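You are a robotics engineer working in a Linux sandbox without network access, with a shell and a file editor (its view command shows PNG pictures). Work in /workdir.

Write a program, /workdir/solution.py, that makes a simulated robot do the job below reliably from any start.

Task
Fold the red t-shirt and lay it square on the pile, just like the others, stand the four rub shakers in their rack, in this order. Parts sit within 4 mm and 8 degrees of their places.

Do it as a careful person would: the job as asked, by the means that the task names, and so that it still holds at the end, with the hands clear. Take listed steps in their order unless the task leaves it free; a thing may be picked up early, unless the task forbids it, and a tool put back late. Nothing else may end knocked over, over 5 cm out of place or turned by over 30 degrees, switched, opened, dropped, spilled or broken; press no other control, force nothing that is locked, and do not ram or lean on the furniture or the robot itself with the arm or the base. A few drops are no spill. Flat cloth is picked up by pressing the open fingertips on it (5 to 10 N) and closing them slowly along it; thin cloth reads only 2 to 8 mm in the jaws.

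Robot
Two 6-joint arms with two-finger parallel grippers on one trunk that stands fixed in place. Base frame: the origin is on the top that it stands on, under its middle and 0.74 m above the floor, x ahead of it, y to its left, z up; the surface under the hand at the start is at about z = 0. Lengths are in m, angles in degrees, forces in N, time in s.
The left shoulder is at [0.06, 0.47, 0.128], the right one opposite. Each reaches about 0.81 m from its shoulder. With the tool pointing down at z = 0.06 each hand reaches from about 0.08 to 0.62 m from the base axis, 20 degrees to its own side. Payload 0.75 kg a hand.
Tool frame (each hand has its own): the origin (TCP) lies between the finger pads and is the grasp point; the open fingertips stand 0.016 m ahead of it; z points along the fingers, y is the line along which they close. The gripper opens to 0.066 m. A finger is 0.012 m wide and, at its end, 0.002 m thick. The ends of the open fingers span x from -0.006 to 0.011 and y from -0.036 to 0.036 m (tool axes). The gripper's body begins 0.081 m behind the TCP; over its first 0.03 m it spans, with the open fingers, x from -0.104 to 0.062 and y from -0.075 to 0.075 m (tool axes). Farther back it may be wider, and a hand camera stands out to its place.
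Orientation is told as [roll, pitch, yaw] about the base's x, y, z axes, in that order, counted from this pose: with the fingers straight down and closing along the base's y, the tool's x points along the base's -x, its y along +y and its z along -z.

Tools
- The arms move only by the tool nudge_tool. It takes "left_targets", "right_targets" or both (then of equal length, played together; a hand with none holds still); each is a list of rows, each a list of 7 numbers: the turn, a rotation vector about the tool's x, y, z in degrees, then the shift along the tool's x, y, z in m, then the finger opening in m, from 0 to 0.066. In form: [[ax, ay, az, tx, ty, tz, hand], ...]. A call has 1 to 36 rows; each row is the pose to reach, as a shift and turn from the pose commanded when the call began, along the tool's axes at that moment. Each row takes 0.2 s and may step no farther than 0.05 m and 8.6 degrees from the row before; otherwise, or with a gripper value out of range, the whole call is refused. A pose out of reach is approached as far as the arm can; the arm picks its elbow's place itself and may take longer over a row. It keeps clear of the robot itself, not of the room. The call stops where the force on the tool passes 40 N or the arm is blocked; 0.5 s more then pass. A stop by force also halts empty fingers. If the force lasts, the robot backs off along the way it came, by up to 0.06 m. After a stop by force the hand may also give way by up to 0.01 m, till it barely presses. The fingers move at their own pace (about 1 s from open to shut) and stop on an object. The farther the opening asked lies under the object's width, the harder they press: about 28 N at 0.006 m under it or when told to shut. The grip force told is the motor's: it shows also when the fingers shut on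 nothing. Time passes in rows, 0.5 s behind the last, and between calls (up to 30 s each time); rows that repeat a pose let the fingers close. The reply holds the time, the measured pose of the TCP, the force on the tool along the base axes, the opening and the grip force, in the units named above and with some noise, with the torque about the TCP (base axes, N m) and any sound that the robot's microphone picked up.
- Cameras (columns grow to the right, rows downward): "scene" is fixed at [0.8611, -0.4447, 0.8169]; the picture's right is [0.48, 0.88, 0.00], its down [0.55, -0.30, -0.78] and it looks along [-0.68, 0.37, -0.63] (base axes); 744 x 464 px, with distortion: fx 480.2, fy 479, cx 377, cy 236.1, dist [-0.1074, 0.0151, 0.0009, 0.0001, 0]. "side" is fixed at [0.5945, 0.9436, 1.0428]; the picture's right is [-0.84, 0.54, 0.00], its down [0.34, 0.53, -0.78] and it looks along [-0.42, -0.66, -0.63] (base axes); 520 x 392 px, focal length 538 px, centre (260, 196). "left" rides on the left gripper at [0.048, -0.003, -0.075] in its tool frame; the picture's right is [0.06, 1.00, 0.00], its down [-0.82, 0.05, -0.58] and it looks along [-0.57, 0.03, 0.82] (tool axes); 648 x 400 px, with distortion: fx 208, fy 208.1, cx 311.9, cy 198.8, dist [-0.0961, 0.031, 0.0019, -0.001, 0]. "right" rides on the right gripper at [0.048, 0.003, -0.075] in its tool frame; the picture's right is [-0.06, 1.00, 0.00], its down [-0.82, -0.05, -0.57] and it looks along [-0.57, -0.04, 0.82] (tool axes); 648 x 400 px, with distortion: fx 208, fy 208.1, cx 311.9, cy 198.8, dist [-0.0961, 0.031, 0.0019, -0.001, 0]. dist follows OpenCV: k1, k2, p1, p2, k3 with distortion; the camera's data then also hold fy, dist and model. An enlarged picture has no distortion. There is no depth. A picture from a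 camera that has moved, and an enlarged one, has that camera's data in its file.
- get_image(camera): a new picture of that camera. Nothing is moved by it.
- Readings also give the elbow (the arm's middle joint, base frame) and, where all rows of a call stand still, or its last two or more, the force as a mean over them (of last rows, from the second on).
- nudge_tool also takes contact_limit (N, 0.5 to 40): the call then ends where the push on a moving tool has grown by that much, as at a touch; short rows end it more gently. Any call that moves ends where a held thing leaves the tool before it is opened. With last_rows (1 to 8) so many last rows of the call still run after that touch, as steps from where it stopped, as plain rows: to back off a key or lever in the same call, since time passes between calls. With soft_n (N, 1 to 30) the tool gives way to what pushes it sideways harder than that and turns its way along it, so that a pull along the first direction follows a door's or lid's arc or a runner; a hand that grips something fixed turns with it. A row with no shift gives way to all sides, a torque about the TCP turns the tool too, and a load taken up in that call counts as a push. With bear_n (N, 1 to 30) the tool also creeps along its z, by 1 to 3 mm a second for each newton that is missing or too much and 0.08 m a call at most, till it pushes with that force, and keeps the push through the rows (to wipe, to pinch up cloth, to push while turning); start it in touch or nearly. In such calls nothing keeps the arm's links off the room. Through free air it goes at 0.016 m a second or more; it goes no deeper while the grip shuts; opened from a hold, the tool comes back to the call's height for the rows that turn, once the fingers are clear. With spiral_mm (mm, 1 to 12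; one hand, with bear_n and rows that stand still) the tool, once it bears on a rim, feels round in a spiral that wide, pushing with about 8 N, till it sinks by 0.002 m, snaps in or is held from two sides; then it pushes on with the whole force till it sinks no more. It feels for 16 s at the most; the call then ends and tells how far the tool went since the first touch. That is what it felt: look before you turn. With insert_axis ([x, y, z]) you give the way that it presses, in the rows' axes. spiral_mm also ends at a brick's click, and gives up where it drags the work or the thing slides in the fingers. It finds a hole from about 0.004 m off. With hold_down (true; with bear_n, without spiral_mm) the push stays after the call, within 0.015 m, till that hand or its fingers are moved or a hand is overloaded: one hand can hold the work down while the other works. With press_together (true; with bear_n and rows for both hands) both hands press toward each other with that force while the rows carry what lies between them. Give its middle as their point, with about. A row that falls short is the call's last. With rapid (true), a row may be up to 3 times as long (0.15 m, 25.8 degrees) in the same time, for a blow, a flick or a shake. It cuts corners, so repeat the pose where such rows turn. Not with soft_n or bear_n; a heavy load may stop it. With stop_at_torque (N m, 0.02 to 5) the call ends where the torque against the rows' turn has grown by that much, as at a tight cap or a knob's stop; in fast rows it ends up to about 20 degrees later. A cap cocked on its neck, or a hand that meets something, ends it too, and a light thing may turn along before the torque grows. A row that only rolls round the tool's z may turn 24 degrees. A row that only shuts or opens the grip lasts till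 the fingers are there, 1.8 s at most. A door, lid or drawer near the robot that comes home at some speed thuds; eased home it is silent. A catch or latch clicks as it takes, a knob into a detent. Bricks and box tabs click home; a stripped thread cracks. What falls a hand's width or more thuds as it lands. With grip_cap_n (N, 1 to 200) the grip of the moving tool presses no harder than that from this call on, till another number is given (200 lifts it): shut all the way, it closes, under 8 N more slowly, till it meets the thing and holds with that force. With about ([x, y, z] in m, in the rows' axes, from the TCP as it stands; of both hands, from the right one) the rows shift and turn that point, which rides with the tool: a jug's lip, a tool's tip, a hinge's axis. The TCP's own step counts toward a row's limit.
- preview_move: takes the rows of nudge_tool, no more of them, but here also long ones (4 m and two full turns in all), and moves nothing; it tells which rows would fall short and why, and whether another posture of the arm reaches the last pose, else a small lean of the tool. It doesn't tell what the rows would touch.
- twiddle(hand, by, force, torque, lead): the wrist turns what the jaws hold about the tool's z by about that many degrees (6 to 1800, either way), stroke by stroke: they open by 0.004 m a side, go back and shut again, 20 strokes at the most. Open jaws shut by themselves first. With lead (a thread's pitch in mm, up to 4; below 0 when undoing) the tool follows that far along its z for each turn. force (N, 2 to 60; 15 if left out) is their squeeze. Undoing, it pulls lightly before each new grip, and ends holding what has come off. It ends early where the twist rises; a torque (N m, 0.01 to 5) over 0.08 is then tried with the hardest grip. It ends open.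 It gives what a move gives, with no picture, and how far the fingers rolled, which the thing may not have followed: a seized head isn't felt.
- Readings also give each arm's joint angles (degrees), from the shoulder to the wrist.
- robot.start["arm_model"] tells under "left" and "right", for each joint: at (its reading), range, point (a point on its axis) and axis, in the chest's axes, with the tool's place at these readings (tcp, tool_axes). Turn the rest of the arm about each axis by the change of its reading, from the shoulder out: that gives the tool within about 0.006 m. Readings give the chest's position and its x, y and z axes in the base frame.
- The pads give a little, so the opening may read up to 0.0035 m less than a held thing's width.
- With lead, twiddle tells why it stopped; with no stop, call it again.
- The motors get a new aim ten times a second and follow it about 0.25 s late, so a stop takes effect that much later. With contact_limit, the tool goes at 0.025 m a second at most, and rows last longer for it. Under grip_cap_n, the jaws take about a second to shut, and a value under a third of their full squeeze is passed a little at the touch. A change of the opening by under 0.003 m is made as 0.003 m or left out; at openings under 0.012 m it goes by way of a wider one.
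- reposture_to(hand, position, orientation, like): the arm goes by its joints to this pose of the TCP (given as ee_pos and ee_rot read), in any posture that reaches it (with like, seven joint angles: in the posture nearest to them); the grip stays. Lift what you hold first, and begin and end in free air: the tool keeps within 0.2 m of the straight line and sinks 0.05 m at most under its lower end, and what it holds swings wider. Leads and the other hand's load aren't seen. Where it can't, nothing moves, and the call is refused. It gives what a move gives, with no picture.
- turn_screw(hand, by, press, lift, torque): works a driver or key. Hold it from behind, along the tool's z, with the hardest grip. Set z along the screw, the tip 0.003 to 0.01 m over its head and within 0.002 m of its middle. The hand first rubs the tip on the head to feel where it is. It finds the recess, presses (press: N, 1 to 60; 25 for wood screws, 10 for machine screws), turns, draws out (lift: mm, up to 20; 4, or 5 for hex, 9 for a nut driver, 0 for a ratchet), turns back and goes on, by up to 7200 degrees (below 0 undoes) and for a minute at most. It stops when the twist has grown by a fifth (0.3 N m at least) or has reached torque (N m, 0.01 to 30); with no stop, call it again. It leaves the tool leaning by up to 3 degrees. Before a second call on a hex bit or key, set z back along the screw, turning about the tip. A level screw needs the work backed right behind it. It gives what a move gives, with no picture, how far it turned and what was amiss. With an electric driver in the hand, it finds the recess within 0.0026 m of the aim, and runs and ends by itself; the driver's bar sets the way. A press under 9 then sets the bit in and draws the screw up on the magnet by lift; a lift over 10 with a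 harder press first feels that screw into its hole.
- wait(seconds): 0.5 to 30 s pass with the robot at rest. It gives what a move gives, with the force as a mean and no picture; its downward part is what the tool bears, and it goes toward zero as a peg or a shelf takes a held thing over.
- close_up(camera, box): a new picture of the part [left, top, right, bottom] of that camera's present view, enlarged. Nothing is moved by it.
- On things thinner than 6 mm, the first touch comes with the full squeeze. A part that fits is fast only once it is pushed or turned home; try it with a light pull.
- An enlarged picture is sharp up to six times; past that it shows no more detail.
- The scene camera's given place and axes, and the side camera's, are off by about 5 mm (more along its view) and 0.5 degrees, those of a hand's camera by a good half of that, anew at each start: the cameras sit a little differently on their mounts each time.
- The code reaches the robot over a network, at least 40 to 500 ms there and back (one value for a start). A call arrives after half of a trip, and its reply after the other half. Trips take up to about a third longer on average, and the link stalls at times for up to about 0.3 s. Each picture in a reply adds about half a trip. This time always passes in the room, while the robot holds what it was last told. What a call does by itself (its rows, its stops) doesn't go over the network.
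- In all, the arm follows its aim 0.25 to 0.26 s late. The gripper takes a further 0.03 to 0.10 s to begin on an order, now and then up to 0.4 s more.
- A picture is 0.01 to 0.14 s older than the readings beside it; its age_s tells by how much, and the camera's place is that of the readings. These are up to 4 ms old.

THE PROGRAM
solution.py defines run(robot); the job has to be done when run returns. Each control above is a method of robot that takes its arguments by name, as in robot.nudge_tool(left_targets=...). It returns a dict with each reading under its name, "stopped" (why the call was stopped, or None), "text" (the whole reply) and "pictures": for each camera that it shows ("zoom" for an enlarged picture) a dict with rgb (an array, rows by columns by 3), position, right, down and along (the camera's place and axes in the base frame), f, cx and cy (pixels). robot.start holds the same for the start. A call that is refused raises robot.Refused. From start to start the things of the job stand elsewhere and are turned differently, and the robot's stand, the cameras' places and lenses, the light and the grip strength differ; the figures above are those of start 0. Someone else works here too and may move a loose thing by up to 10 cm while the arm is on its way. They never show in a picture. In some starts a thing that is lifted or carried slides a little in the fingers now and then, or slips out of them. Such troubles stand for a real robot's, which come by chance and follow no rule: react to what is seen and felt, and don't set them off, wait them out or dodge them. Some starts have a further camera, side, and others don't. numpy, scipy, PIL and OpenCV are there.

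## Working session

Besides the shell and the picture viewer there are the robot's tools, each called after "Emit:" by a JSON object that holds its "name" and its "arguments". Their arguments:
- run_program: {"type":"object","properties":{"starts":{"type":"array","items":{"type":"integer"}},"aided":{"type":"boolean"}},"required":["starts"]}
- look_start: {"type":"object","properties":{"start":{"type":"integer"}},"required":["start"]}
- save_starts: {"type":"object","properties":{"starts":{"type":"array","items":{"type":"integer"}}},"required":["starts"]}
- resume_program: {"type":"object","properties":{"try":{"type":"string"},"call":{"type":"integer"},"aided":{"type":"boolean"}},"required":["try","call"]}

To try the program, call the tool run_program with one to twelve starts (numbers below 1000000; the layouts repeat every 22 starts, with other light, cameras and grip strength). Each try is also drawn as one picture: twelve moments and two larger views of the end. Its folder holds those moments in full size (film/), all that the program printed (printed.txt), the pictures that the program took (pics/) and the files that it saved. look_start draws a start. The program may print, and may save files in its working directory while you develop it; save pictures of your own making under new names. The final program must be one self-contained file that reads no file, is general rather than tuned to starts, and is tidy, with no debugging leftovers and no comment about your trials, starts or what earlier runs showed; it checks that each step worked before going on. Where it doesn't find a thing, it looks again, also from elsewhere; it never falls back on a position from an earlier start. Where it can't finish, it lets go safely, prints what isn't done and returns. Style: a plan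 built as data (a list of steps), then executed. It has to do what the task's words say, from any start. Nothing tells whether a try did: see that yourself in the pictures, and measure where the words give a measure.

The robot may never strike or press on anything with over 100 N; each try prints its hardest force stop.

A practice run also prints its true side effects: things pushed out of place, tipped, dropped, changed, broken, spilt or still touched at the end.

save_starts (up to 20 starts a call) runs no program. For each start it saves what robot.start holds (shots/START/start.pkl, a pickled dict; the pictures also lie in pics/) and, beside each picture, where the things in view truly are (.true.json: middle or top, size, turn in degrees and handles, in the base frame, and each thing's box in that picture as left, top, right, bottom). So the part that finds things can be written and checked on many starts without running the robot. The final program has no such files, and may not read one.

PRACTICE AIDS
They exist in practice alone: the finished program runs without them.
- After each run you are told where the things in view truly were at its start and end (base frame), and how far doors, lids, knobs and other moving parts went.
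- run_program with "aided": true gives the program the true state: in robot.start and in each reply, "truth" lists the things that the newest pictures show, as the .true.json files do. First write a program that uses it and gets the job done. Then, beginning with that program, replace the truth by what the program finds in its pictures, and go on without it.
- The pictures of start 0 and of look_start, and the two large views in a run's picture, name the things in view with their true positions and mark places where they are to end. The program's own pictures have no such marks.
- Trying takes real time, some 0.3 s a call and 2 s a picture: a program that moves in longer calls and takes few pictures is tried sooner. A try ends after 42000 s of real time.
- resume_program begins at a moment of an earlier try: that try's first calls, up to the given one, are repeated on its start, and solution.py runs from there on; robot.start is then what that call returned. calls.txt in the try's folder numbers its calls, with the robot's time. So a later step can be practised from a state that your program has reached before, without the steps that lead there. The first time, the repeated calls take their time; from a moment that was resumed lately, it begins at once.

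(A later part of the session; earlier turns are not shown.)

```bash
cd /workdir/dev; cat h_shirt.py x9.py x_dev.py
```

```text
# ---------------------------------------------------------------- moving the pile

# Half of the outline of a folded shirt on the pile: u runs from its collar to its fold.
HALF_FOLDED = np.array([(-0.087, 0.0), (-0.089, 0.03), (-0.095, 0.045), (-0.083, 0.056), (-0.076, 0.076),
                        (-0.06, 0.087), (0.0, 0.086), (0.08, 0.08), (0.09, 0.072), (0.095, 0.0)])
FOLDED = np.vstack([HALF_FOLDED, (HALF_FOLDED * [1, -1])[-2:0:-1]])
# Both hands reach the pile here, and the folded shirt waits just in front of it.
MEETING_PLACE = Frame(np.array([0.405, 0.04, 0.0]), 0.0)
WAITING_PLACE = Frame(MEETING_PLACE.point(-0.228, 0), 0.0)


def between(first, second, share):
    return Frame(first.origin + share * (second.origin - first.origin), first.yaw + share * (second.yaw - first.yaw))


def steer(rig, hand, frames, height, press):
    """Press the open fingertips on the middle of a flat thing and slide it through a list of frames."""
    arm = rig.arms[hand]
    spins = [frame.yaw - arm.outward(frame.origin) for frame in frames]
    offset = (max(spins) + min(spins)) / 2
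    path = [arm.upright(frame.point(0, 0, height), pointing_down(frame.yaw - offset)) for frame in frames]
    rig.travel({hand: shifted(path[0], 0.03 * Z)}, grip=WIDE_OPEN)
    rig.follow({hand: [shifted(path[0], 0.006 * Z)]}, step=0.01)
    bearing_down = dict(bear_n=press, insert_axis=(-arm.read[2, :3]).tolist())
    rig.set_grip([hand], [WIDE_OPEN] * 3, **bearing_down)
    rise = tip_of(rig.where(hand))[2] - height
    rig.follow({hand: [shifted(place, rise * Z) for place in path[1:]]}, step=0.012, **bearing_down)
    rig.follow({hand: [shifted(rig.where(hand), 0.05 * Z)]})


class PileWork:
    """Brings the pile within reach of both hands, and back to where it was."""

    PRESS = 7

    def __init__(self, rig, table):
        self.rig, self.table = rig, table
        self.home = None

    def measure(self, height=PILE_HEIGHT - 0.01):
        """Find the pile's frame from straight above it."""
        rig, table = self.rig, self.table
        hand = rig.nearer_hand(table.pile.origin)
        for _ in range(3):
            rig.travel({hand: rig.arms[hand].viewpoint(table.pile.point(-0.02, 0, height), 0.36,
                                                       pointing_down(table.pile.yaw))}, grip=WIDE_OPEN)
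            view, before = rig.look(hand), table.pile
            self.view = view
            points = cloth_outline([view], height)
            table.pile = track(before, points, FOLDED, lambda local: (abs(local) < 0.135).all(1))
            if np.linalg.norm(table.pile.origin - before.origin) < 0.025:
                break
        return table.pile

    def fetch(self):
        self.home = self.measure()
        for _ in range(3):
            pile = self.table.pile
            corner = Frame(np.array([MEETING_PLACE.origin[0], pile.origin[1], 0.0]), pile.yaw / 2)
            steer(self.rig, self.rig.nearer_hand(pile.origin), [pile, corner, between(corner, MEETING_PLACE, 0.5),
                                                                MEETING_PLACE], PILE_HEIGHT, self.PRESS)
            self.table.pile = MEETING_PLACE
            pile = self.measure()
            if np.linalg.norm(pile.origin - MEETING_PLACE.origin) < 0.018 and abs(pile.yaw) < 7:
                return
        raise Trouble("the pile does not slide to the shirt")

    def slide_back(self):
        pile = self.table.pile
        corner = Frame(np.array([pile.origin[0], self.home.origin[1] - 0.03, 0.0]), self.home.yaw * 0.7)
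        steer(self.rig, "left", [pile, between(pile, corner, 0.5), corner, self.home], PILE_HEIGHT + 0.016, self.BACK)
        self.table.pile = self.home
        self.measure(PILE_HEIGHT + 0.005)

    def put_back(self):
        for _ in range(7):
            pile = self.table.pile
            way = pile.local(self.home.origin)
            if np.linalg.norm(way) < 0.018 and abs(pile.yaw - self.home.yaw) < 15:
                return
            self._push(pile)
            self.measure(PILE_HEIGHT + 0.005)
        raise Trouble("the pile does not slide back to its place")

    def _push(self, pile):
        """Push low on one side of the pile, as far toward its place as one hand can."""
        rig = self.rig
        way = pile.local(self.home.origin)
        side = 90.0 * np.round(bearing(way) / 90.0)
        slant = np.clip(bearing(way) - side, -20, 20)
        length = np.linalg.norm(way) * np.cos(np.radians(bearing(way) - side - slant))
        spin = np.clip(self.home.yaw - pile.yaw, -100 * length, 100 * length)
        goal = Frame(pile.origin + length * heading(pile.yaw + side + slant), pile.yaw + spin)
        depth = 0.092 if side % 180 else 0.1
        contact = -depth / np.cos(np.radians(slant)) * heading(side + slant)

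        def pushing(hand, share, gap=0.0, height=0.012):
            frame = between(pile, goal, share)
            toward = frame.yaw + side
            yaw = toward if abs(wrap(toward - rig.arms[hand].outward(frame.origin))) < 110 else toward + 180
            target = rig.arms[hand].upright(frame.point(*(contact - gap * heading(side))[:2], height),
                                            pointing_down(yaw, 18, toward))
            lean = np.degrees(np.arcsin(target[:3, 2] @ heading(toward)))
            return target if 15 < lean < 33 and abs(target[2, 1]) < 0.15 else None

        def longest_push(hand):
            shares = np.linspace(0, 1, 13)
            if rig.arms[hand].distance(pile.origin) > 0.8 or pushing(hand, 0, 0.035) is None:
                return []
            return list(takewhile(lambda share: pushing(hand, share) is not None, shares))

        hand = max(HANDS, key=lambda hand: len(longest_push(hand)))
        shares = longest_push(hand)
        if len(shares) < 2:
            raise Trouble("no hand can get behind the pile")
        rig.rest(*(other for other in HANDS if other != hand))
        rig.travel({hand: pushing(hand, 0, 0.035)}, height=0.19, grip=WIDE_OPEN)
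        rig.follow({hand: [pushing(hand, share) for share in shares]}, step=0.012)
        away = -0.03 * heading(pile.yaw + side)
        rig.follow({hand: [shifted(rig.where(hand), away + 0.01 * Z)]}, step=0.015)
        self.table.pile = between(pile, goal, shares[-1])


# ---------------------------------------------------------------- folding the shirt

SLEEVE_GRIP = (0.121, 0.205)
STATIONS = (0.04, 0.12, 0.2, 0.28, 0.36)       # where along the shirt its width is measured
HEM = PATTERN[:, 0].max()


def edge(points, axis, near, band, reach=0.05):
    """Where an outline that runs across an axis lies on it, within a band of the other axis."""
    chosen = (abs(points[:, axis] - near) < reach) & (points[:, 1 - axis] > band[0]) & (points[:, 1 - axis] < band[1])
    return float(np.median(points[chosen, axis])) if chosen.sum() > 2 else near


def leaning_inward(frame, hand):
    """Tool rotation that closes along a frame's u and leaves room for the other hand."""
    inward = frame.yaw - 90.0 * SIDE[hand]
    return pointing_down(inward, 28, inward)


class ShirtWork:
    """Folds the shirt's sides in and its collar over its hem, turns it round and draws it onto the pile."""

    SLEEVE_END = (0.106, -0.013)
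    SLEEVE_ARC = (0.0, 0.6)
    SHOULDER_GRIP = (0.018, 0.02, 0.04)
    SHOULDER_END = 0.025
    SHOULDER_ARC = 0.8
    FOLD_GRIP = (0.018, 0.02, 0.046)
    CLIMB = ((-0.135, 0.065), (-0.105, 0.105), (-0.05, 0.1), (0.06, 0.088), (0.08, 0.08))

    def __init__(self, rig, table):
        self.rig, self.table = rig, table
        self.frame = None            # of the open shirt at its neck; once folded, of its middle
        self.shape = PATTERN         # its outline in that frame
        self.points = None           # that outline as last seen

    def find(self):
        """Find the shirt, and use its known outline to measure the errors of both arms."""
        rig = self.rig
        self.frame = spot_shirt([View(picture, rig.arms.get(camera))
                                 for camera, picture in rig.robot.start["pictures"].items()])
        views = [view for station in CALIBRATION_VIEWS for view in look_from_both_sides(rig, self.frame, *station)]
        self.frame, fits = calibrate(list(rig.arms.values()), views, self.frame)

    def _look(self, u, height):
        self.views = look_from_both_sides(self.rig, self.frame, u, 0.0, 0.42, -90, 25, -90)
        return cloth_outline(self.views, height)

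    def _carry(self, paths, onward):
        """Take pinched cloth along paths, let go and draw the fingers off it."""
        rig = self.rig
        rig.follow(paths, step=0.018)
        rig.set_grip(list(paths), [0.03])
        ends = {hand: (tip_of(rig.arms[hand].aim) + 0.015 * onward, path[-1][:3, :3]) for hand, path in paths.items()}
        rig.follow({hand: [rig.arms[hand].upright(tip + rise * Z, rotation) for rise in (0.0, 0.06)]
                    for hand, (tip, rotation) in ends.items()}, step=0.02)

    def fold_side(self, hand):
        side = SIDE[hand]
        (u, v), (end_u, end_v), (aside, arc) = SLEEVE_GRIP, self.SLEEVE_END, self.SLEEVE_ARC
        peak = arc * (v - end_v) / 2
        self._fold_over(hand, (u, v), 32, [
            (u + 0.6 * aside, v + 0.25 * (end_v - v), 0.006 + 0.5 * peak), (u + aside, (v + end_v) / 2, peak),
            (u + 0.8 * aside + 0.2 * (end_u - u), v + 0.8 * (end_v - v), 0.014 + 0.4 * peak), (end_u, end_v, 0.022)])
        lower = self.points[(self.points[:, 0] > 0.27) & (self.points[:, 0] < 0.42)] * [1, side]
        lower = lower[lower[:, 1] < 0.17]
        u, v = lower[np.argsort(lower[:, 1])[-2:]].mean(0)
        if v > 0.118 and u < 0.372:
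            self._fold_over(hand, (u, v - 0.011), 0, [(u + 0.01, 0.1, 0.045), (0.368, 0.06, 0.04), (0.376, 0.03, 0.018)])
        widths = [edge(self.points, 1, side * 0.1, (u - 0.015, u + 0.015), 0.06) for u in STATIONS]
        folded = np.vstack([HALF_PATTERN[:7] * [1, side], [(0.008, widths[0])], np.c_[STATIONS, widths], [(HEM, widths[-1])]])
        other = self.shape[self.shape[:, 1] * side < 0]
        self.shape = np.vstack([folded, other] if side > 0 else [other, folded[::-1]])
        return widths

    def _fold_over(self, hand, grip, twist, waypoints):
        """Pinch the cloth on one hand's side and lay it inward; v counts toward that side."""
        rig, arm, side, shirt = self.rig, self.rig.arms[hand], SIDE[hand], self.frame
        pinch(rig, {hand: arm.level_jaws(shirt.point(grip[0], side * grip[1], 0.004), pointing_down(shirt.yaw - side * twist))})
        shares = [(grip[1] - v) / (grip[1] - waypoints[-1][1]) for _, v, _ in waypoints]
        self._carry({hand: [arm.upright(shirt.point(u, side * v, z), pointing_down(shirt.yaw + side * twist * (2 * share - 1)))
                            for (u, v, z), share in zip(waypoints, shares)]}, heading(shirt.yaw - side * 90))
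        points = self._look(0.19, 0.005)
        self.frame = track(shirt, points, self.shape, lambda local: (local[:, 1] * side < 0.06)
                           & (abs(local[:, 1]) < 0.27) & (local[:, 0] < 0.45))
        self.points = self.frame.local(points)

    def fold_in_half(self):
        rig, shirt = self.rig, self.frame
        u, inset, opening = self.SHOULDER_GRIP
        end = edge(self.points, 0, HEM, (-0.03, 0.03)) - self.SHOULDER_END
        targets, paths = {}, {}
        for hand, side in SIDE.items():
            arm, rotation = rig.arms[hand], leaning_inward(shirt, hand)
            v = edge(self.points, 1, side * 0.085, (0.02, 0.06)) - side * inset
            end_v = v + sum(edge(self.points, 1, s * 0.085, (0.3, 0.37)) - edge(self.points, 1, s * 0.085, (0.02, 0.06))
                            for s in (1, -1)) / 2
            targets[hand] = arm.level_jaws(shirt.point(u, v, 0.012), rotation)
            paths[hand] = [arm.upright(shirt.point(u + share * (end - u), v + share * (end_v - v), 0.012 + 0.016 * share
                                                   + (self.SHOULDER_ARC * (end - u) / 2 - 0.006) * (1 - abs(2 * share - 1))), rotation)
                           for share in (0.25, 0.5, 0.75, 1.0)]
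        pinch(rig, targets, opening)
        self._carry(paths, heading(shirt.yaw))
        self.frame = Frame(shirt.point(HEM - 0.092, 0), shirt.yaw + 180)
        self._measure_folded()

    def _measure_folded(self):
        """Set the frame on the folded shirt's middle and square with its fold and sides."""
        yaw = self.frame.yaw
        self.views = look_from_both_sides(self.rig, Frame(self.frame.origin, (yaw + 90) % 180 - 90), 0, 0.0, 0.42, -90, 25, -90)
        points = cloth_outline(self.views, 0.01)
        for _ in range(2):
            self.frame = track(self.frame, points, rectangle(0.19, 0.18), lambda local: (abs(local) < 0.13).all(1))
        self.points = self.frame.local(points)

    def turn_round(self):
        for _ in range(3):
            start = self.frame
            spin = wrap(WAITING_PLACE.yaw - start.yaw)
            if abs(spin) < 8 and np.linalg.norm(start.origin - WAITING_PLACE.origin) < 0.02:
                return
            hand = self.rig.nearer_hand(start.origin)
            if abs(spin) > 120:
                spin = -SIDE[hand] * ((-SIDE[hand] * spin) % 360)
            frames = [Frame(between(start, WAITING_PLACE, share).origin,
                            start.yaw + 1.06 * spin * np.clip((share - 0.1) / 0.7, 0, 1)) for share in np.linspace(0, 1, 11)]
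            steer(self.rig, hand, frames, 0.014, 4)
            self.frame = WAITING_PLACE
            self._measure_folded()

    def draw_onto_pile(self):
        rig, folded, pile = self.rig, self.frame, self.table.pile
        margin, inset, opening = self.FOLD_GRIP
        fold = edge(self.points, 0, 0.095, (-0.06, 0.06), 0.03)
        left, right = (edge(self.points, 1, side * 0.09, (fold - 0.05, fold - 0.015)) for side in (1, -1))
        spread = (left - right) / 2 - inset
        pinch(rig, {hand: rig.arms[hand].level_jaws(folded.point(fold - margin, (left + right) / 2 + side * spread, 0.018),
                                                    leaning_inward(folded, hand)) for hand, side in SIDE.items()}, opening)
        start = Frame(folded.point(fold - margin, (left + right) / 2), folded.yaw)
        aside = pile.local(start.origin)[1]
        paths = {hand: [] for hand in HANDS}
        for (u, z), share in zip(self.CLIMB, (0.8, 0.3, 0, 0, 0, 0, 0, 0, 0)):
            bar = Frame(pile.point(u, share * aside), pile.yaw + share * (folded.yaw - pile.yaw))
            for hand, side in SIDE.items():
                paths[hand].append(rig.arms[hand].upright(bar.point(0, side * spread, z), leaning_inward(bar, hand)))
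        self._carry(paths, heading(pile.yaw))
        self.frame = pile
S=ShirtWork
HEMP=dict(SLEEVE_END=(.116,-.013),SLEEVE_ARC=(-.02,1.1)); ROLL=dict(SLEEVE_END=(.106,-.015)); G1=dict(SHOULDER_GRIP=(.008,.028,.034),SHOULDER_END=.015); G2=dict(SHOULDER_GRIP=(.016,.012,.04),SHOULDER_END=.02)
P1=((-.14,.10),(-.125,.20),(-.10,.21),(-.06,.225),(-.01,.195),(.04,.145),(.075,.10),(.084,.08))
P2=((-.14,.10),(-.12,.17),(-.085,.19),(-.03,.195),(.02,.17),(.06,.125),(.084,.082))
P3=((-.14,.10),(-.125,.20),(-.11,.235),(-.07,.235),(0,.18),(.055,.125),(.084,.085))
P4=((-.14,.10),(-.125,.20),(-.10,.215),(-.065,.225),(0,.165),(.06,.105),(.084,.08))
V=lambda a,g,p,b,**k:dict(a,**g,CLIMB=globals()[p],P=p,BACK=b,**k)
VAR={0:V(ROLL,G1,'P1',7),22:V(HEMP,G1,'P1',14),2:V(ROLL,G2,'P2',14),24:V(HEMP,G1,'P2',7),6:V(ROLL,G1,'P3',14),28:V(HEMP,G2,'P3',7),7:V(ROLL,G1,'P4',4),29:V(HEMP,G2,'P4',20),
     14:V(ROLL,G1,'P1',10,FOLD_GRIP=(.022,.015,.054)),21:V(HEMP,G1,'P4',10,FOLD_GRIP=(.013,.015,.046))}
def run(robot):
    n=start_no(robot); rig=Rig(robot); rig.fixed={c:View(robot.start['pictures'][c]) for c in rig.fixed_cameras}; table=Table(rig); sw=S(rig,table); pw=PileWork(rig,table); sw.__dict__.update(VAR.get(n,{})); log(n,{k:v for k,v in VAR[n].items() if k!='CLIMB'}); pw.BACK=sw.BACK
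    _p=pinch
    def pn(rig,T,*a): r=_p(rig,T,*a); log(' pinch',[(h[0],rig.opening(h),mm(tip_of(rig.where(h))-tip_of(T[h]))) for h in T],rig.reply['clock']); return r
    globals()['pinch']=pn
    spy(Rig,'follow',lambda r,g,*a:r or log('  stop',str(g.reply['stopped'])[:150],[k for k in g.reply if 'reach' in k],[mm(g.where(h)[:3,3]) for h in a[0]]))
    spy(PileWork,'measure',lambda r,*a:log(' pile',fr(r)))
    spy(S,'_measure_folded',lambda r,w:log(' folded',fr(w.frame),mm([edge(w.points,0,s*.095,(-.06,.06),.03) for s in(-1,1)]),mm([edge(w.points,1,s*.09,(u-.02,u+.02),.04) for s in(1,-1) for u in(-.05,.06)])))
    def st(name): state(rig,name,frame=sw.frame,shape=sw.shape,points=sw.points,pile=table.pile,home=pw.home)
    def truth_now(tag,f):
        T=rig.robot.get_image(camera='scene').get('truth',[]); t=[t for t in T if t['name']=='red t-shirt']; P=sorted([t for t in T if t['name'].startswith('folded')],key=lambda t:-t['centre'][2])
        if P and f is None: f=Frame(at_height(P[0]['centre'],0),P[0]['yaw']-90)
        if t and f: log('T',tag,'corners',mm(f.local(t[0]['corners'])),'hem',mm(f.local(t[0]['own_corners'][:2])),'neck',mm(f.local(t[0]['neck'])),'top',t[0]['top_z'],'slabs',fr(f),[mm(f.local(p['centre'])) for p in P[1:]])
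    try:
        sw.find(); table.survey(); log('start',fr(sw.frame),fr(table.pile)); park(rig,sw.frame,'right')
        for h in HANDS: log('side',mm(sw.fold_side(h)))
        mosaic('m1',sw.views,sw.frame); st('s1'); f=sw.frame
        sw.fold_in_half(); truth_now('half',sw.frame); st('s2')
        sw.turn_round(); mosaic('m3',sw.views,WAITING_PLACE,h=.018,u=(-.15,.15)); truth_now('turned',sw.frame); st('s3')
        rig.rest('right'); pw.fetch(); truth_now('fetched',None); st('s4')
        sw.draw_onto_pile(); rig.rest('right'); pile=table.pile; pw.measure(.065); table.pile=pile
        mosaic('m4',[pw.view],pile,h=.075,u=(-.15,.15)); zoom(rig,'scene',pile.point(0,0),.12); truth_now('laid',None); st('s5')
        pw.slide_back(); log('back',fr(pw.home),fr(table.pile)); mosaic('m5',[pw.view],pw.home,h=.075,u=(-.15,.15)); rig.rest('left'); truth_now('back',None); zoom(rig,'scene',table.pile.point(0,0),.12)
    except Trouble as e: log('TROUBLE',e)
    rig.rest(*HANDS)
import pickle
KEYS={0: [0.8611, -0.4447, 0.8169], 1: [0.7478, 0.2271, 0.8163], 2: [0.8541, 0.2491, 0.8313], 3: [0.2683, 0.7929, 1.0738], 4: [0.9828, 0.1521, 0.8279], 5: [0.6093, -0.5188, 1.1902], 6: [0.0495, -0.5448, 0.9983], 7: [0.6767, -0.1217, 0.9905], 8: [1.1013, 0.6173, 0.9086], 9: [0.7106, -0.5382, 1.1465], 10: [-0.0473, 0.7638, 1.2941], 11: [0.7795, 0.3854, 0.6086], 12: [1.0785, 0.3218, 0.8714], 13: [0.6958, 0.1759, 0.9681], 14: [0.8486, 0.0836, 0.8948], 15: [0.3443, 0.847, 0.6523], 16: [0.9339, 0.4815, 1.0687], 17: [-0.0033, 0.5659, 0.8991], 18: [0.7715, 0.384, 0.8658], 19: [0.6913, 0.3875, 0.81], 20: [0.5069, 0.4492, 0.9773], 21: [1.0272, 0.0637, 0.7745], 22: [0.7999, 0.1817, 0.9378], 23: [0.2074, -1.2481, 1.2381], 24: [0.7654, 0.2095, 0.9243], 25: [1.0669, 0.2261, 0.9479], 26: [0.9275, 0.2658, 0.8678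], 27: [0.5721, -0.3276, 0.8598], 28: [0.6448, -0.2214, 0.9765], 29: [0.5665, 0.3926, 0.9526], 30: [0.0231, -0.8779, 0.8083], 31: [0.7595, -0.2829, 0.7368], 32: [0.5636, 0.5141, 0.9338], 33: [0.6334, 0.3467, 0.8107], 34: [0.804, 0.0475, 0.7408], 35: [0.8356, -0.385, 1.1967], 36: [1.1995, 0.1278, 1.0251], 37: [1.5198, 0.0324, 1.1095], 38: [0.946, 0.1506, 1.2001], 39: [0.8218, 0.1685, 0.7879]}
def start_no(robot):
    p=robot.start['pictures']['scene']['position']
    return min(KEYS,key=lambda k:np.abs(np.array(KEYS[k])-p).sum())
LOG=[]
def log(*a):
    s=' '.join(str(np.round(x,3)) if isinstance(x,(np.ndarray,float)) else str(x) for x in a); LOG.append(s); open('log.txt','w').write('\n'.join(LOG)+'\n')
def mosaic(name,views,frame,h=.006,u=(-.06,.44),v=(-.27,.27),res=.001,pts=None,lines=()):
    g=np.stack(np.meshgrid(np.arange(*u,res),np.arange(*v,res),indexing='ij'),-1); W=frame.world(g,h); ims=[]
    for V in views:
        im=np.nan_to_num(V.sample(V.rgb,W)).astype(np.uint8)[...,::-1].copy()
        for a,b in lines: cv2.line(im,*[(int((p[1]-v[0])/res),int((p[0]-u[0])/res)) for p in (a,b)],(0,255,0),1)
        ims.append(im)
    cv2.imwrite(name+'.png',np.hstack(ims))
def zoom(rig,cam,P,r=.25):
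    V=rig.look(cam) if cam in HANDS else rig.fixed[cam]
    px=V.project(np.array([P+[a,b,c] for a in(-r,r) for b in(-r,r) for c in(0,.1)])); H,W=V.rgb.shape[:2]
    box=[max(0,px[:,0].min()),max(0,px[:,1].min()),min(W,px[:,0].max()),min(H,px[:,1].max())]
    try: rig.robot.close_up(camera=cam,box=[int(b) for b in box])
    except Exception as e: log('zoom',e)
def begin(robot):
    rig=Rig(robot); rig.fixed={c:View(robot.start['pictures'][c]) for c in rig.fixed_cameras}
    shirt=spot_shirt([View(p,rig.arms.get(c)) for c,p in robot.start['pictures'].items()])
    views=[v for c in CALIBRATION_VIEWS for v in look_from_both_sides(rig,shirt,*c)]
    shirt,q=calibrate(list(rig.arms.values()),views,shirt); log('cal',shirt.origin,shirt.yaw,np.array(q),rig.reply['clock'])
    return rig,shirt
def state(rig,name,**k): pickle.dump(dict(arms={h:dict(a.__dict__) for h,a in rig.arms.items()},**{n:(v.origin,v.yaw) if isinstance(v,Frame) else v for n,v in k.items()}),open(name+'.pkl','wb'))
def tipl(rig,h,f): t=tip_of(rig.where(h)); return np.r_[f.local(t),t[2]]
def over(rig,f,moves,k,zend,look=None):
    "moves: hand->(from,to,R0,R1)"
    paths={}
    for h,(a,b,R0,R1) in moves.items():
        a,b=np.array(a),np.array(b); d=np.linalg.norm(b-a)/2
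        paths[h]=[rig.arms[h].upright(f.point(*(a+t*(b-a)),.012+(zend-.012)*t+max(k*d-.006,.012)*(1-abs(2*t-1))),blend(pose(Z,R0),pose(Z,R1),t)[:3,:3]) for t in (.25,.5,.75,1)]
    ok=rig.follow(paths,step=.02); log(' end',ok,[(rig.opening(h),tipl(rig,h,f).round(3).tolist()) for h in moves],'' if ok else rig.reply['text'][:300])
    if look: look()
    rig.set_grip(list(moves),[.03]); P={}
    for h,(a,b,R0,R1) in moves.items():
        e=paths[h][-1]; t=tip_of(e)+f.world(unit(np.array(b)-a)*.015)-f.point(0,0); P[h]=[rig.arms[h].upright(t,e[:3,:3]),rig.arms[h].upright(t+.06*Z,e[:3,:3])]
    rig.follow(P,step=.02)
def grab(rig,f,T,op):
    ok=pinch(rig,T,op); log('pinch',ok,[(h[0],rig.opening(h),tipl(rig,h,f).round(3).tolist()) for h in T],rig.reply['clock'])
def both(rig,f,u=.19): return look_from_both_sides(rig,f,u,0.0,.42,-90,25,-90)
def park(rig,f,h): s=SIDE[h]; rig.travel({h:rig.arms[h].viewpoint(f.point(.19,0),.42,pointing_down(f.yaw-s*90,25,f.yaw-s*90))})
def spy(cls,name,f):
    old=getattr(cls,name)
    def new(*a,**k):
        r=old(*a,**k); f(r,*a); return r
    setattr(cls,name,new)
def print(*a): log('PRINT',*a)
mm=lambda v:(np.asarray(v)*1000).round().astype(int).tolist()
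def fr(f): return mm(f.origin[:2])+[round(float(f.yaw),1)]
def tr(rig,key):
    T=[t for t in rig.robot.get_image(camera='scene').get('truth',[]) if t['name'].startswith(key)]
    return max(T,key=lambda t:t['centre'][2]) if T else None
```

```bash
cd /workdir/dev; cat f_find.py g_shake.py
```

```text
# ---------------------------------------------------------------- finding the shakers

SHAKER_RADIUS, SHAKER_HEIGHT = 0.023, 0.092
RACK_SIDE, RACK_FLOOR, RACK_TOP, RING_PITCH, RING_RADIUS = 0.156, 0.012, 0.028, 0.08, 0.031
EDGE_BIAS = 0.7            # pixels by which blur eats into a dark thing's outline
# Spots on a shaker: along its axis, toward the camera and sideways, from its middle.
BAND_SPOTS = np.array([(0.025, 0.02, side) for side in (-0.011, 0, 0.011)])
JAR_SPOTS = np.array([(along, 0.018, side) for along in (-0.03, -0.005) for side in (-0.012, 0.012)])
CAP_SPOTS = np.array([(0.04, 0.018, -0.012), (0.04, 0.018, 0.012), (0.046, 0.01, 0), (0.046, -0.008, 0)])
BESIDE_SPOTS = np.array([(along, 0, side) for along in (-0.01, 0.025, 0.043) for side in (-0.035, 0.035)])


@dataclass
class Shaker:
    centre: np.ndarray
    axis: np.ndarray          # from its foot to its cap

    @property
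    def stands(self):
        return self.axis[2] > 0.7

    @property
    def pose(self):
        return pose(self.centre, np.eye(3) if self.stands else turn(Z, bearing(self.axis)) @ turn(Y, 90))


def shaker_votes(view, centres, axis):
    """How much a view looks like a shaker at each centre: from -1 to 1, and 0 where it is hidden."""
    front = view.pose[:3, 3] - centres
    front = front - np.outer(front @ axis, axis)
    front /= np.linalg.norm(front, axis=1, keepdims=True)
    axes = np.stack([np.broadcast_to(axis, front.shape), front, np.cross(axis, front)], 1)
    band, jar, cap, beside = (
        np.nan_to_num(view.sample(view.kinds, centres[:, None] + spots @ axes)).mean(1)
        for spots in (BAND_SPOTS, JAR_SPOTS, CAP_SPOTS, BESIDE_SPOTS))
    orange, dark, table, red = range(4)
    alike = cap[:, dark] * band[:, orange] * (jar[:, orange] + 0.7 * jar[:, table])
    apart = 0.3 + 0.7 * (beside[:, table] + beside[:, red])
    return alike * apart - 0.3 * (cap[:, table] + cap[:, red]) * (band[:, table] + band[:, red])


def spot_shakers(views):
    """Rough places of the shakers that the views show, standing or lying, the likeliest first."""
    grid = np.stack(np.meshgrid(np.arange(-0.17, 0.56, 0.006), np.arange(-0.75, 0.75, 0.006), [0.0]), -1)[:, :, 0]
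    found = []
    for height, axes in ((SHAKER_HEIGHT / 2, [Z]), (SHAKER_RADIUS, map(heading, range(0, 360, 15)))):
        # Only places that lie beside something orange in two views are worth the work.
        near = sum(cv2.dilate(np.nan_to_num(view.sample(view.orange(), grid + height * Z)), np.ones((11, 11)))
                   for view in views)
        centres = (grid + height * Z)[near >= min(len(views), 2) - 0.5][:30000]
        for axis in axes if len(centres) else ():
            votes = sum(shaker_votes(view, centres, axis) for view in views)
            found += [(vote, Shaker(centre, axis)) for vote, centre in zip(votes[votes > 0.35], centres[votes > 0.35])]
    shakers = []
    for vote, shaker in sorted(found, key=lambda entry: -entry[0]):
        if all(np.linalg.norm((shaker.centre - other.centre)[:2]) > 0.06 for other in shakers):
            shaker.vote = vote
            shakers.append(shaker)
    return shakers


def solid_distance(excess):
    """Signed distance from a solid, given by how much points pass its bounds along each of its axes."""
    return np.minimum(excess.max(0), 0) + np.linalg.norm(np.maximum(excess, 0), axis=0)


def to_cylinder(points, radius=SHAKER_RADIUS, height=SHAKER_HEIGHT):
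    return solid_distance(np.stack([np.hypot(points[..., 0], points[..., 1]) - radius, abs(points[..., 2]) - height / 2]))


def to_rack(points):
    plate = abs(points - RACK_FLOOR / 2 * Z) - [RACK_SIDE / 2, RACK_SIDE / 2, RACK_FLOOR / 2]
    ring = np.concatenate([abs(points[..., :2]) - RING_PITCH / 2, points[..., 2:] - RACK_TOP / 2], -1)
    return np.minimum(solid_distance(np.moveaxis(plate, -1, 0)), to_cylinder(ring, RING_RADIUS, RACK_TOP))


def fit_solid(view, pixels, distance_to, place, spreads, axis=Z, reach=0.015):
    """Shift a solid, and turn it about an axis, till the rays through its outline's pixels graze it.

    Returns its pose and the pixels that fit. The spreads say how far each shift and the turn may go.
    """
    rays = view.rays(pixels) @ view.pose[:3, :3].T
    rays /= np.linalg.norm(rays, axis=1, keepdims=True)
    eye, change, fitted = view.pose[:3, 3], np.zeros(4), place
    prior = np.diag(1 / np.square(spreads))
    for share in (1, 0.6, 0.4, 0.25, 0.16, 0.1, 0.07, 0.07, 0.07):
        depths = rays @ (fitted[:3, 3] - eye)
        points = eye + rays[:, None] * (depths[:, None] + np.arange(-0.1, 0.1, 0.001))[..., None]
        local = (points - fitted[:3, 3]) @ fitted[:3, :3]
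        local = local[np.arange(len(rays)), distance_to(local).argmin(1)]
        misses = distance_to(local) + EDGE_BIAS * depths / view.focal[0]
        normals = np.stack([distance_to(local + 5e-4 * way) - distance_to(local - 5e-4 * way) for way in (X, Y, Z)], -1)
        normals = normals @ fitted[:3, :3].T
        normals -= (normals * rays).sum(1, keepdims=True) * rays
        normals /= np.linalg.norm(normals, axis=1, keepdims=True) + 1e-9
        slopes = np.c_[normals, np.radians(np.cross(local @ fitted[:3, :3].T, normals) @ axis)]
        weights = 0.05 / (share * reach) ** 2 * np.maximum(1 - (misses / (2 * share * reach)) ** 2, 0) ** 2
        weighted = slopes * weights[:, None]
        change += np.linalg.solve(weighted.T @ slopes + prior, weighted.T @ misses - prior @ change)
        fitted = pose(place[:3, 3] + change[:3], turn(axis, change[3]) @ place[:3, :3])
        near = abs(misses) < 3 * reach
        pixels, rays, misses = pixels[near], rays[near], misses[near]
    return fitted, pixels[abs(misses) < 0.1 * reach]


def fit_shaker(view, guess):
    """Exact place of a shaker from its outline in a close view; None if too little of that shows."""
    pixels = np.vstack([view.outline(view.dark(), -view.colour[..., 0], ~view.dark()),
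                        view.outline(view.orange(), -view.colour[..., 2], view.table())])
    place, fitting = fit_solid(view, pixels, to_cylinder, guess.pose, [0.02, 0.02, 0.004, 15])
    cap = guess.centre + 0.4 * SHAKER_HEIGHT * guess.axis
    shown = len(fitting) * np.linalg.norm(cap - view.pose[:3, 3]) / (np.pi * SHAKER_RADIUS * view.focal[0])
    fit_shaker.shown = shown
    return Shaker(place[:3, 3], place[:3, 2]) if shown > 0.3 else None


def fit_rack(view, guess):
    """Exact frame of the rack from its outline in a close view; None if too little of that shows."""
    pixels = view.outline(view.brown(), -view.colour[..., 2], view.table())
    place, fitting = fit_solid(view, pixels, to_rack, pose(guess.origin, turn(Z, guess.yaw)), [0.015, 0.015, 0.003, 8])
    rack = Frame(place[:3, 3], bearing(place[:3, 0]))
    seen = abs(rack.local(view.on_plane(view.rays(fitting), RACK_FLOOR)[0]))
    fit_rack.shown = ((seen[:, 0] > seen[:, 1]).sum(), (seen[:, 0] < seen[:, 1]).sum())
    return rack if min((seen[:, 0] > seen[:, 1]).sum(), (seen[:, 0] < seen[:, 1]).sum()) >= 10 else None


# ---------------------------------------------------------------- what stands on the table

PILE_OUTLINE = rectangle(0.199, 0.18)
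PILE_HEIGHT = 0.06
RINGS = rectangle(RING_PITCH, RING_PITCH)[[3, 0, 2, 1]]
# Left hand's views of its half of the table (the right's are mirrored): x, y, distance, yaw, lean, toward.
SURVEY_VIEWS = ((0.12, 0.26, 0.40, -90, 0, 0), (0.25, 0.47, 0.40, 0, 0, 0),
                (0.20, 0.45, 0.36, 0, 20, 180), (0.36, 0.35, 0.45, 0, 0, 0))
FURTHER_VIEWS = ((0.34, 0.10, 0.40, -30, 20, -60), (0.10, 0.66, 0.38, 90, 0, 0), (0.00, 0.28, 0.36, -90, 20, -120),
                 (0.42, 0.52, 0.36, 0, 20, 20))
BASE = Frame(np.zeros(3), 0.0)


class Table:
    """Where the things of the job were last seen."""

    def __init__(self, rig):
        self.rig = rig
        self.pile = self.rack = None
        self.loose = []              # shakers that are not in the rack
        self.filled = []             # rings that hold one

    def survey(self):
        """Find the pile, the rack and all shakers, looking further afield if one of them is missing."""
        views = []
        for stations in (SURVEY_VIEWS, FURTHER_VIEWS):
            views += [view for station in stations for view in look_from_both_sides(self.rig, BASE, *station)]
            views += [self.rig.look(camera) for camera in self.rig.fixed_cameras]
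            self.pile = self.pile or spot_pile(views)
            self.rack = spot(views, View.brown, rectangle(RACK_SIDE, RACK_SIDE), RACK_FLOOR) or self.rack
            wanted = len(RINGS) - len(self.filled)
            self.loose = [shaker for shaker in spot_shakers(views) if not self.is_racked(shaker)][:wanted]
            if self.pile and self.rack and len(self.loose) == wanted:
                return
        if not (self.pile and self.rack and self.loose):
            raise Trouble("the pile, the rack or the shakers cannot be found")

    def ring(self, index):
        return self.rack.point(*RINGS[index], RACK_FLOOR + self.rack.origin[2])

    def is_racked(self, shaker):
        return any(np.linalg.norm((shaker.centre - self.ring(index))[:2]) < 0.04 for index in self.filled)

    def obstacles(self, but=None):
        """Upright cylinders that cover what stands on the table: rows of x, y, radius and top."""
        rows = [(*arm.shoulder[:2], radius, top) for arm in self.rig.arms.values()
                for radius, top in ((0.105, 0.02), (0.07, 0.2))]
        rows += [(0.0, 0.0, 0.05, 1.0)]
        rows += [(*self.pile.point(*corner)[:2], 0.068, 0.095) for corner in PILE_OUTLINE / 2]
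        rows += [(*self.ring(index)[:2], 0.05, RACK_TOP) for index in range(len(RINGS))]
        rows += [(*self.ring(index)[:2], SHAKER_RADIUS, RACK_FLOOR + SHAKER_HEIGHT) for index in self.filled]
        rows += [(*shaker.centre[:2], *((SHAKER_RADIUS, SHAKER_HEIGHT) if shaker.stands else (0.05, 0.046)))
                 for shaker in self.loose if shaker is not but]
        return np.array(rows)

    def free_spots(self, arm, near, but, allowed=lambda spot: True):
        """Bare places within an arm's easy reach, the nearest to a point first."""
        obstacles = self.obstacles(but)
        spots = [np.array([x, y, 0.0]) for x in np.arange(-0.03, 0.46, 0.025) for y in np.arange(-0.65, 0.66, 0.025)]
        spots = [spot for spot in spots if 0.18 < arm.distance(spot) < 0.54 and allowed(spot)
                 and (np.linalg.norm(spot[:2] - obstacles[:, :2], axis=1) - obstacles[:, 2]).min() > 0.065]
        return sorted(spots, key=lambda spot: np.linalg.norm((spot - near)[:2]))[:120]


def spot_pile(views):
    """Rough frame of the pile, which is red and lies round a yellow flame; or None."""
    grid = np.stack(np.meshgrid(np.arange(0.0, 0.6, 0.006), np.arange(-0.7, 0.7, 0.006), [PILE_HEIGHT]), -1)[:, :, 0]
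    votes = cv2.blur(sum(np.nan_to_num(view.sample(view.yellow(), grid)) for view in views), (5, 5))
    flame = grid.reshape(-1, 3)[votes.argmax()]
    if votes.max() < 0.5:
        return None
    return spot(views, lambda view: view.red() | view.yellow(), PILE_OUTLINE, PILE_HEIGHT - 0.01,
                lambda points: np.linalg.norm((points - flame)[..., :2], axis=-1) < 0.16)


# ---------------------------------------------------------------- handling shakers

GRIP_HEIGHT = 0.066        # of the TCP over a shaker's foot
STAND_OFF = 0.065          # from the last look to the grasp
UPRIGHT_LEANS = (0, -12, 12, -24, 24)
LYING_LEANS = (-45, 45, -55, 55, -65, 65, -73, 73)
CROSSWISE_LEANS = (-90, 90, -78, 78, -105, 105, -120, 120)
# Points that bound the open hand and the wrist, in the tool's frame.
HAND_POINTS = np.array([(x, side * y, z) for side in (-1, 1) for x, y, z in (
    (0, 0.036, 0.016), (0, 0.044, -0.01), (0, 0.058, -0.045), (0, 0.075, -0.081), (0.04, 0.075, -0.081),
    (0.07, 0.02, -0.07), (-0.104, 0.03, -0.081), (-0.05, 0.03, -0.081),
    (0.035, 0.035, -0.14), (-0.035, 0.035, -0.14), (0.035, 0.035, -0.21), (-0.035, 0.035, -0.21))])


def clearance(target, obstacles):
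    """Room between the open hand and the obstacles or the table."""
    points = HAND_POINTS @ target[:3, :3].T + target[:3, 3]
    beside = np.linalg.norm(points[:, None, :2] - obstacles[:, :2], axis=2) - obstacles[:, 2]
    return min(np.maximum(beside, points[:, 2:] - obstacles[:, 3]).min(), points[:, 2].min() + 0.005)


def standing_at(foot):
    return Shaker(foot + SHAKER_HEIGHT / 2 * Z, Z)


def grasp_pose(shaker, roll, lean):
    """Tool pose round a shaker: rolled about its axis, and leaning from it about the line of the fingers."""
    return shaker.pose @ pose((GRIP_HEIGHT - SHAKER_HEIGHT / 2) * Z, pointing_down(roll) @ turn(Y, lean))


def backed_off(target):
    return shifted(target, -STAND_OFF * target[:3, 2])


def grasps(arm, shaker, leans, obstacles):
    """The rolls and leans within reach that leave the hand some room, the best first."""
    options = []
    for roll in arm.outward(shaker.centre) + np.arange(-150, 151, 10) if shaker.stands else (0, 180):
        for lean in leans:
            target = grasp_pose(shaker, roll, lean)
            room = min(clearance(target, obstacles), clearance(backed_off(target), obstacles))
            if room > -0.002 and all(map(arm.reaches, (target, backed_off(target), shifted(target, 0.11 * Z)))):
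                strain = 1e-4 * abs(lean) + 0.002 * abs(arm.joints(target)[5])
                options.append((min(room, 0.022) - strain, roll, lean))
    return [option[1:] for option in sorted(options, reverse=True)]


def first_place(arm, goals, lean, obstacles):
    """The first of some goals that a shaker held with this lean can be put at, with the grasp there; or None."""
    return next(((goal, roll, lean) for goal in goals for roll, _ in grasps(arm, goal, [lean], obstacles)), None)


def plan_move(arm, shaker, feet, obstacles):
    """A grasp, and the place that it leads to. A lying shaker that cannot be stood up
    from where it lies is laid in the open first, with its cap away from the arm."""
    lying = (Shaker(foot + SHAKER_RADIUS * Z, heading(arm.outward(foot) + aside))
             for foot in feet for aside in (0, 60, -60))
    ways = [(UPRIGHT_LEANS if shaker.stands else LYING_LEANS, [standing_at(foot) for foot in feet[:30]])]
    if not shaker.stands:
        ways.append((CROSSWISE_LEANS, [goal for goal in lying if grasps(arm, goal, LYING_LEANS[:2], obstacles)]))
    for leans, goals in ways:
        for grasp in grasps(arm, shaker, leans, obstacles):
            place = first_place(arm, goals, grasp[1], obstacles)
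            if place:
                return grasp, place
    raise Mishap("a shaker cannot be got at")


def carrying_path(arm, start, end, obstacles, lowest):
    """Poses that swing a held shaker round the arm's base, no higher than the things on the way demand."""
    shares = np.linspace(0, 1, 25)
    ends = [place[:3, 3] for place in (start, end)]
    bearings = np.interp(shares, [0, 1], [arm.outward(point) for point in ends])
    distances = np.interp(shares, [0, 1], [arm.distance(point) for point in ends])
    low = obstacles[obstacles[:, 3] < 0.12]
    path = []
    for joints, angle, distance in zip(np.linspace(arm.joints(start), arm.joints(end), len(shares)), bearings, distances):
        point = arm.shoulder + distance * heading(angle)
        gaps = np.linalg.norm(point[:2] - low[:, :2], axis=1) - low[:, 2]
        foot = max(lowest, (low[:, 3] + 0.025 - 3 * np.maximum(gaps - 0.055, 0)).max())
        swung = arm.chain(joints)[2]
        path.append(pose(at_height(point, GRIP_HEIGHT + foot), turn(Z, angle - arm.outward(swung[:3, 3])) @ swung[:3, :3]))
    return path


class ShakerWork:
    """Moves shakers out of the way, from arm to arm and into the rack."""

    ATTEMPTS = 7

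    def __init__(self, rig, table):
        self.rig, self.table = rig, table

    def clear(self, in_the_way):
        """Stand every shaker that is in the way somewhere else."""
        def next_move():
            for shaker in self.table.loose:
                if in_the_way(shaker.centre, 0.0) or not shaker.stands:
                    hand = self.rig.nearer_hand(shaker.centre)
                    spots = self.table.free_spots(self.rig.arms[hand], shaker.centre, shaker,
                                                  lambda spot: not in_the_way(spot, 0.015))
                    self._move(hand, shaker, spots)
                    return False
            return True
        self._persist(next_move, 2 * self.ATTEMPTS)

    def rack_one(self):
        """Stand one more shaker in the rack, passing it from arm to arm by way of the table if need be."""
        def next_move():
            hand = self.rig.nearer_hand(self.table.rack.origin)
            arm = self.rig.arms[hand]
            shaker = min(self.table.loose, key=lambda loose: arm.distance(loose.centre))
            if shaker.stands and arm.distance(shaker.centre) < 0.56:
                return self._move_to_rack(hand, shaker)
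            helper = self.rig.nearer_hand(shaker.centre)
            self.rig.rest(*HANDS)
            near = shaker.centre if helper == hand else np.array([0.24, 0.0, 0.0])
            self._move(helper, shaker, self.table.free_spots(self.rig.arms[helper], near, shaker))
            self.rig.rest(helper)
            return False
        self._persist(next_move, self.ATTEMPTS)

    def _persist(self, next_move, attempts):
        for _ in range(attempts):
            try:
                if not self.table.loose:
                    raise Mishap("a shaker is missing")
                if next_move():
                    return
            except Mishap as mishap:
                print(f"{mishap}; looking again")
                self.rig.set_grip(HANDS, [WIDE_OPEN])
                self.rig.rest(*HANDS)
                self.table.survey()
        raise Trouble("a shaker could not be brought to its place")

    def _move(self, hand, shaker, spots):
        place = self._fetch(hand, shaker, spots)
        self._set_down(hand, shaker, *place)

    def _move_to_rack(self, hand, shaker):
        """True once the shaker is seen to stand in a ring."""
        rig, table = self.rig, self.table
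        self._measure_rack(hand)
        ring = next(index for index in range(len(RINGS)) if index not in table.filled)
        goal, roll, lean = self._fetch(hand, shaker, [table.ring(ring)])
        seat = grasp_pose(goal, roll, lean)
        if not self._insert(hand, seat):
            rig.follow({hand: [shifted(seat, 0.05 * Z)]}, step=0.015)
            arm, obstacles = rig.arms[hand], table.obstacles(shaker)
            place = first_place(arm, map(standing_at, table.free_spots(arm, goal.centre, shaker)), lean, obstacles)
            self._carry(hand, grasp_pose(*place), obstacles, 0.04)
            self._set_down(hand, shaker, *place)
            return False
        seen = self._let_go(hand, goal)
        if np.linalg.norm((seen.centre - goal.centre)[:2]) > 0.009 or seen.centre[2] > goal.centre[2] + 0.009:
            raise Mishap("a shaker does not sit in its ring")
        table.loose = [loose for loose in table.loose if loose is not shaker]
        table.filled.append(ring)
        return True

    def _measure_rack(self, hand):
        rig, table = self.rig, self.table
        for distance in (0.3, 0.215):
            rig.travel({hand: rig.arms[hand].viewpoint(table.rack.point(-0.02, 0, RACK_FLOOR), distance,
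                                                       pointing_down(table.rack.yaw))}, grip=WIDE_OPEN)
            table.rack, known = fit_rack(rig.look(hand), table.rack), table.rack
            if not table.rack:
                table.rack = known
                raise Mishap("the rack is not where it was")

    def _fetch(self, hand, shaker, feet):
        """Pick a shaker up and bring it over the first of some places that suits; returns that place."""
        rig, arm, obstacles = self.rig, self.rig.arms[hand], self.table.obstacles(shaker)
        for _ in range(4):
            grasp, place = plan_move(arm, shaker, feet, obstacles)
            rig.travel({hand: backed_off(grasp_pose(shaker, *grasp))}, grip=WIDE_OPEN)
            seen = fit_shaker(rig.look(hand), shaker)
            if not seen:
                raise Mishap("a shaker is not where it was")
            moved = np.linalg.norm(seen.centre - shaker.centre)
            shaker.centre, shaker.axis = seen.centre, seen.axis
            if moved < 0.012:
                break
        target = grasp_pose(shaker, *grasp)
        rig.follow({hand: [blend(backed_off(target), target, 0.25), target]}, step=0.012)
        rig.settle({hand: target}, tolerance=0.0015)
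        rig.set_grip([hand], [0.0])
        self._carry(hand, grasp_pose(*place), obstacles, 0.03 if shaker.stands else 0.11)
        return place

    def _carry(self, hand, end, obstacles, lowest):
        rig = self.rig
        self._check_hold(hand)
        start = rig.where(hand)
        path = carrying_path(rig.arms[hand], start, end, obstacles, lowest)
        path = rig.even_steps([start, *path, shifted(end, 0.04 * Z)])
        arrived = rig.follow({hand: path}, step=0.03)
        self._check_hold(hand)
        if not arrived:
            rig.follow({hand: [path[-1]]}, step=0.02)

    def _check_hold(self, hand):
        if not 0.036 < self.rig.opening(hand) < 0.051:
            raise Mishap("the hand has no hold of its shaker")

    def _lower(self, hand, target):
        """Go down gently to a pose or till something is touched; returns how far above the pose that is."""
        self.rig.follow({hand: [target]}, step=0.003, contact_limit=7)
        self._check_hold(hand)
        return self.rig.where(hand)[2, 3] - target[2, 3]

    def _insert(self, hand, seat):
        """Lower a held shaker into a ring, feeling for the opening if it meets the rim."""
        rig = self.rig
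        entry = shifted(seat, (RACK_TOP - RACK_FLOOR + 0.007) * Z)
        if self._lower(hand, entry) < 0.003:
            rig.settle({hand: entry}, tolerance=0.0012)
            if self._lower(hand, shifted(seat, -0.004 * Z)) < 0.011:
                return True
        rig.set_grip([hand], [0.0] * 10, bear_n=6, spiral_mm=6, insert_axis=(-rig.arms[hand].read[2, :3]).tolist())
        self._check_hold(hand)
        return rig.where(hand)[2, 3] - seat[2, 3] < 0.007

    def _set_down(self, hand, shaker, goal, roll, lean):
        self._lower(hand, shifted(grasp_pose(goal, roll, lean), -0.007 * Z))
        seen = self._let_go(hand, goal)
        shaker.centre, shaker.axis = seen.centre, seen.axis

    def _let_go(self, hand, goal):
        """Open, back away and see that the shaker stands where it was put."""
        rig = self.rig
        rig.resume_from_reading(hand)
        rig.set_grip([hand], [WIDE_OPEN])
        rig.follow({hand: [backed_off(rig.where(hand))]}, step=0.02)
        seen = fit_shaker(rig.look(hand), goal)
        if not seen:
            raise Mishap("a shaker does not stand where it was put")
        return seen
```

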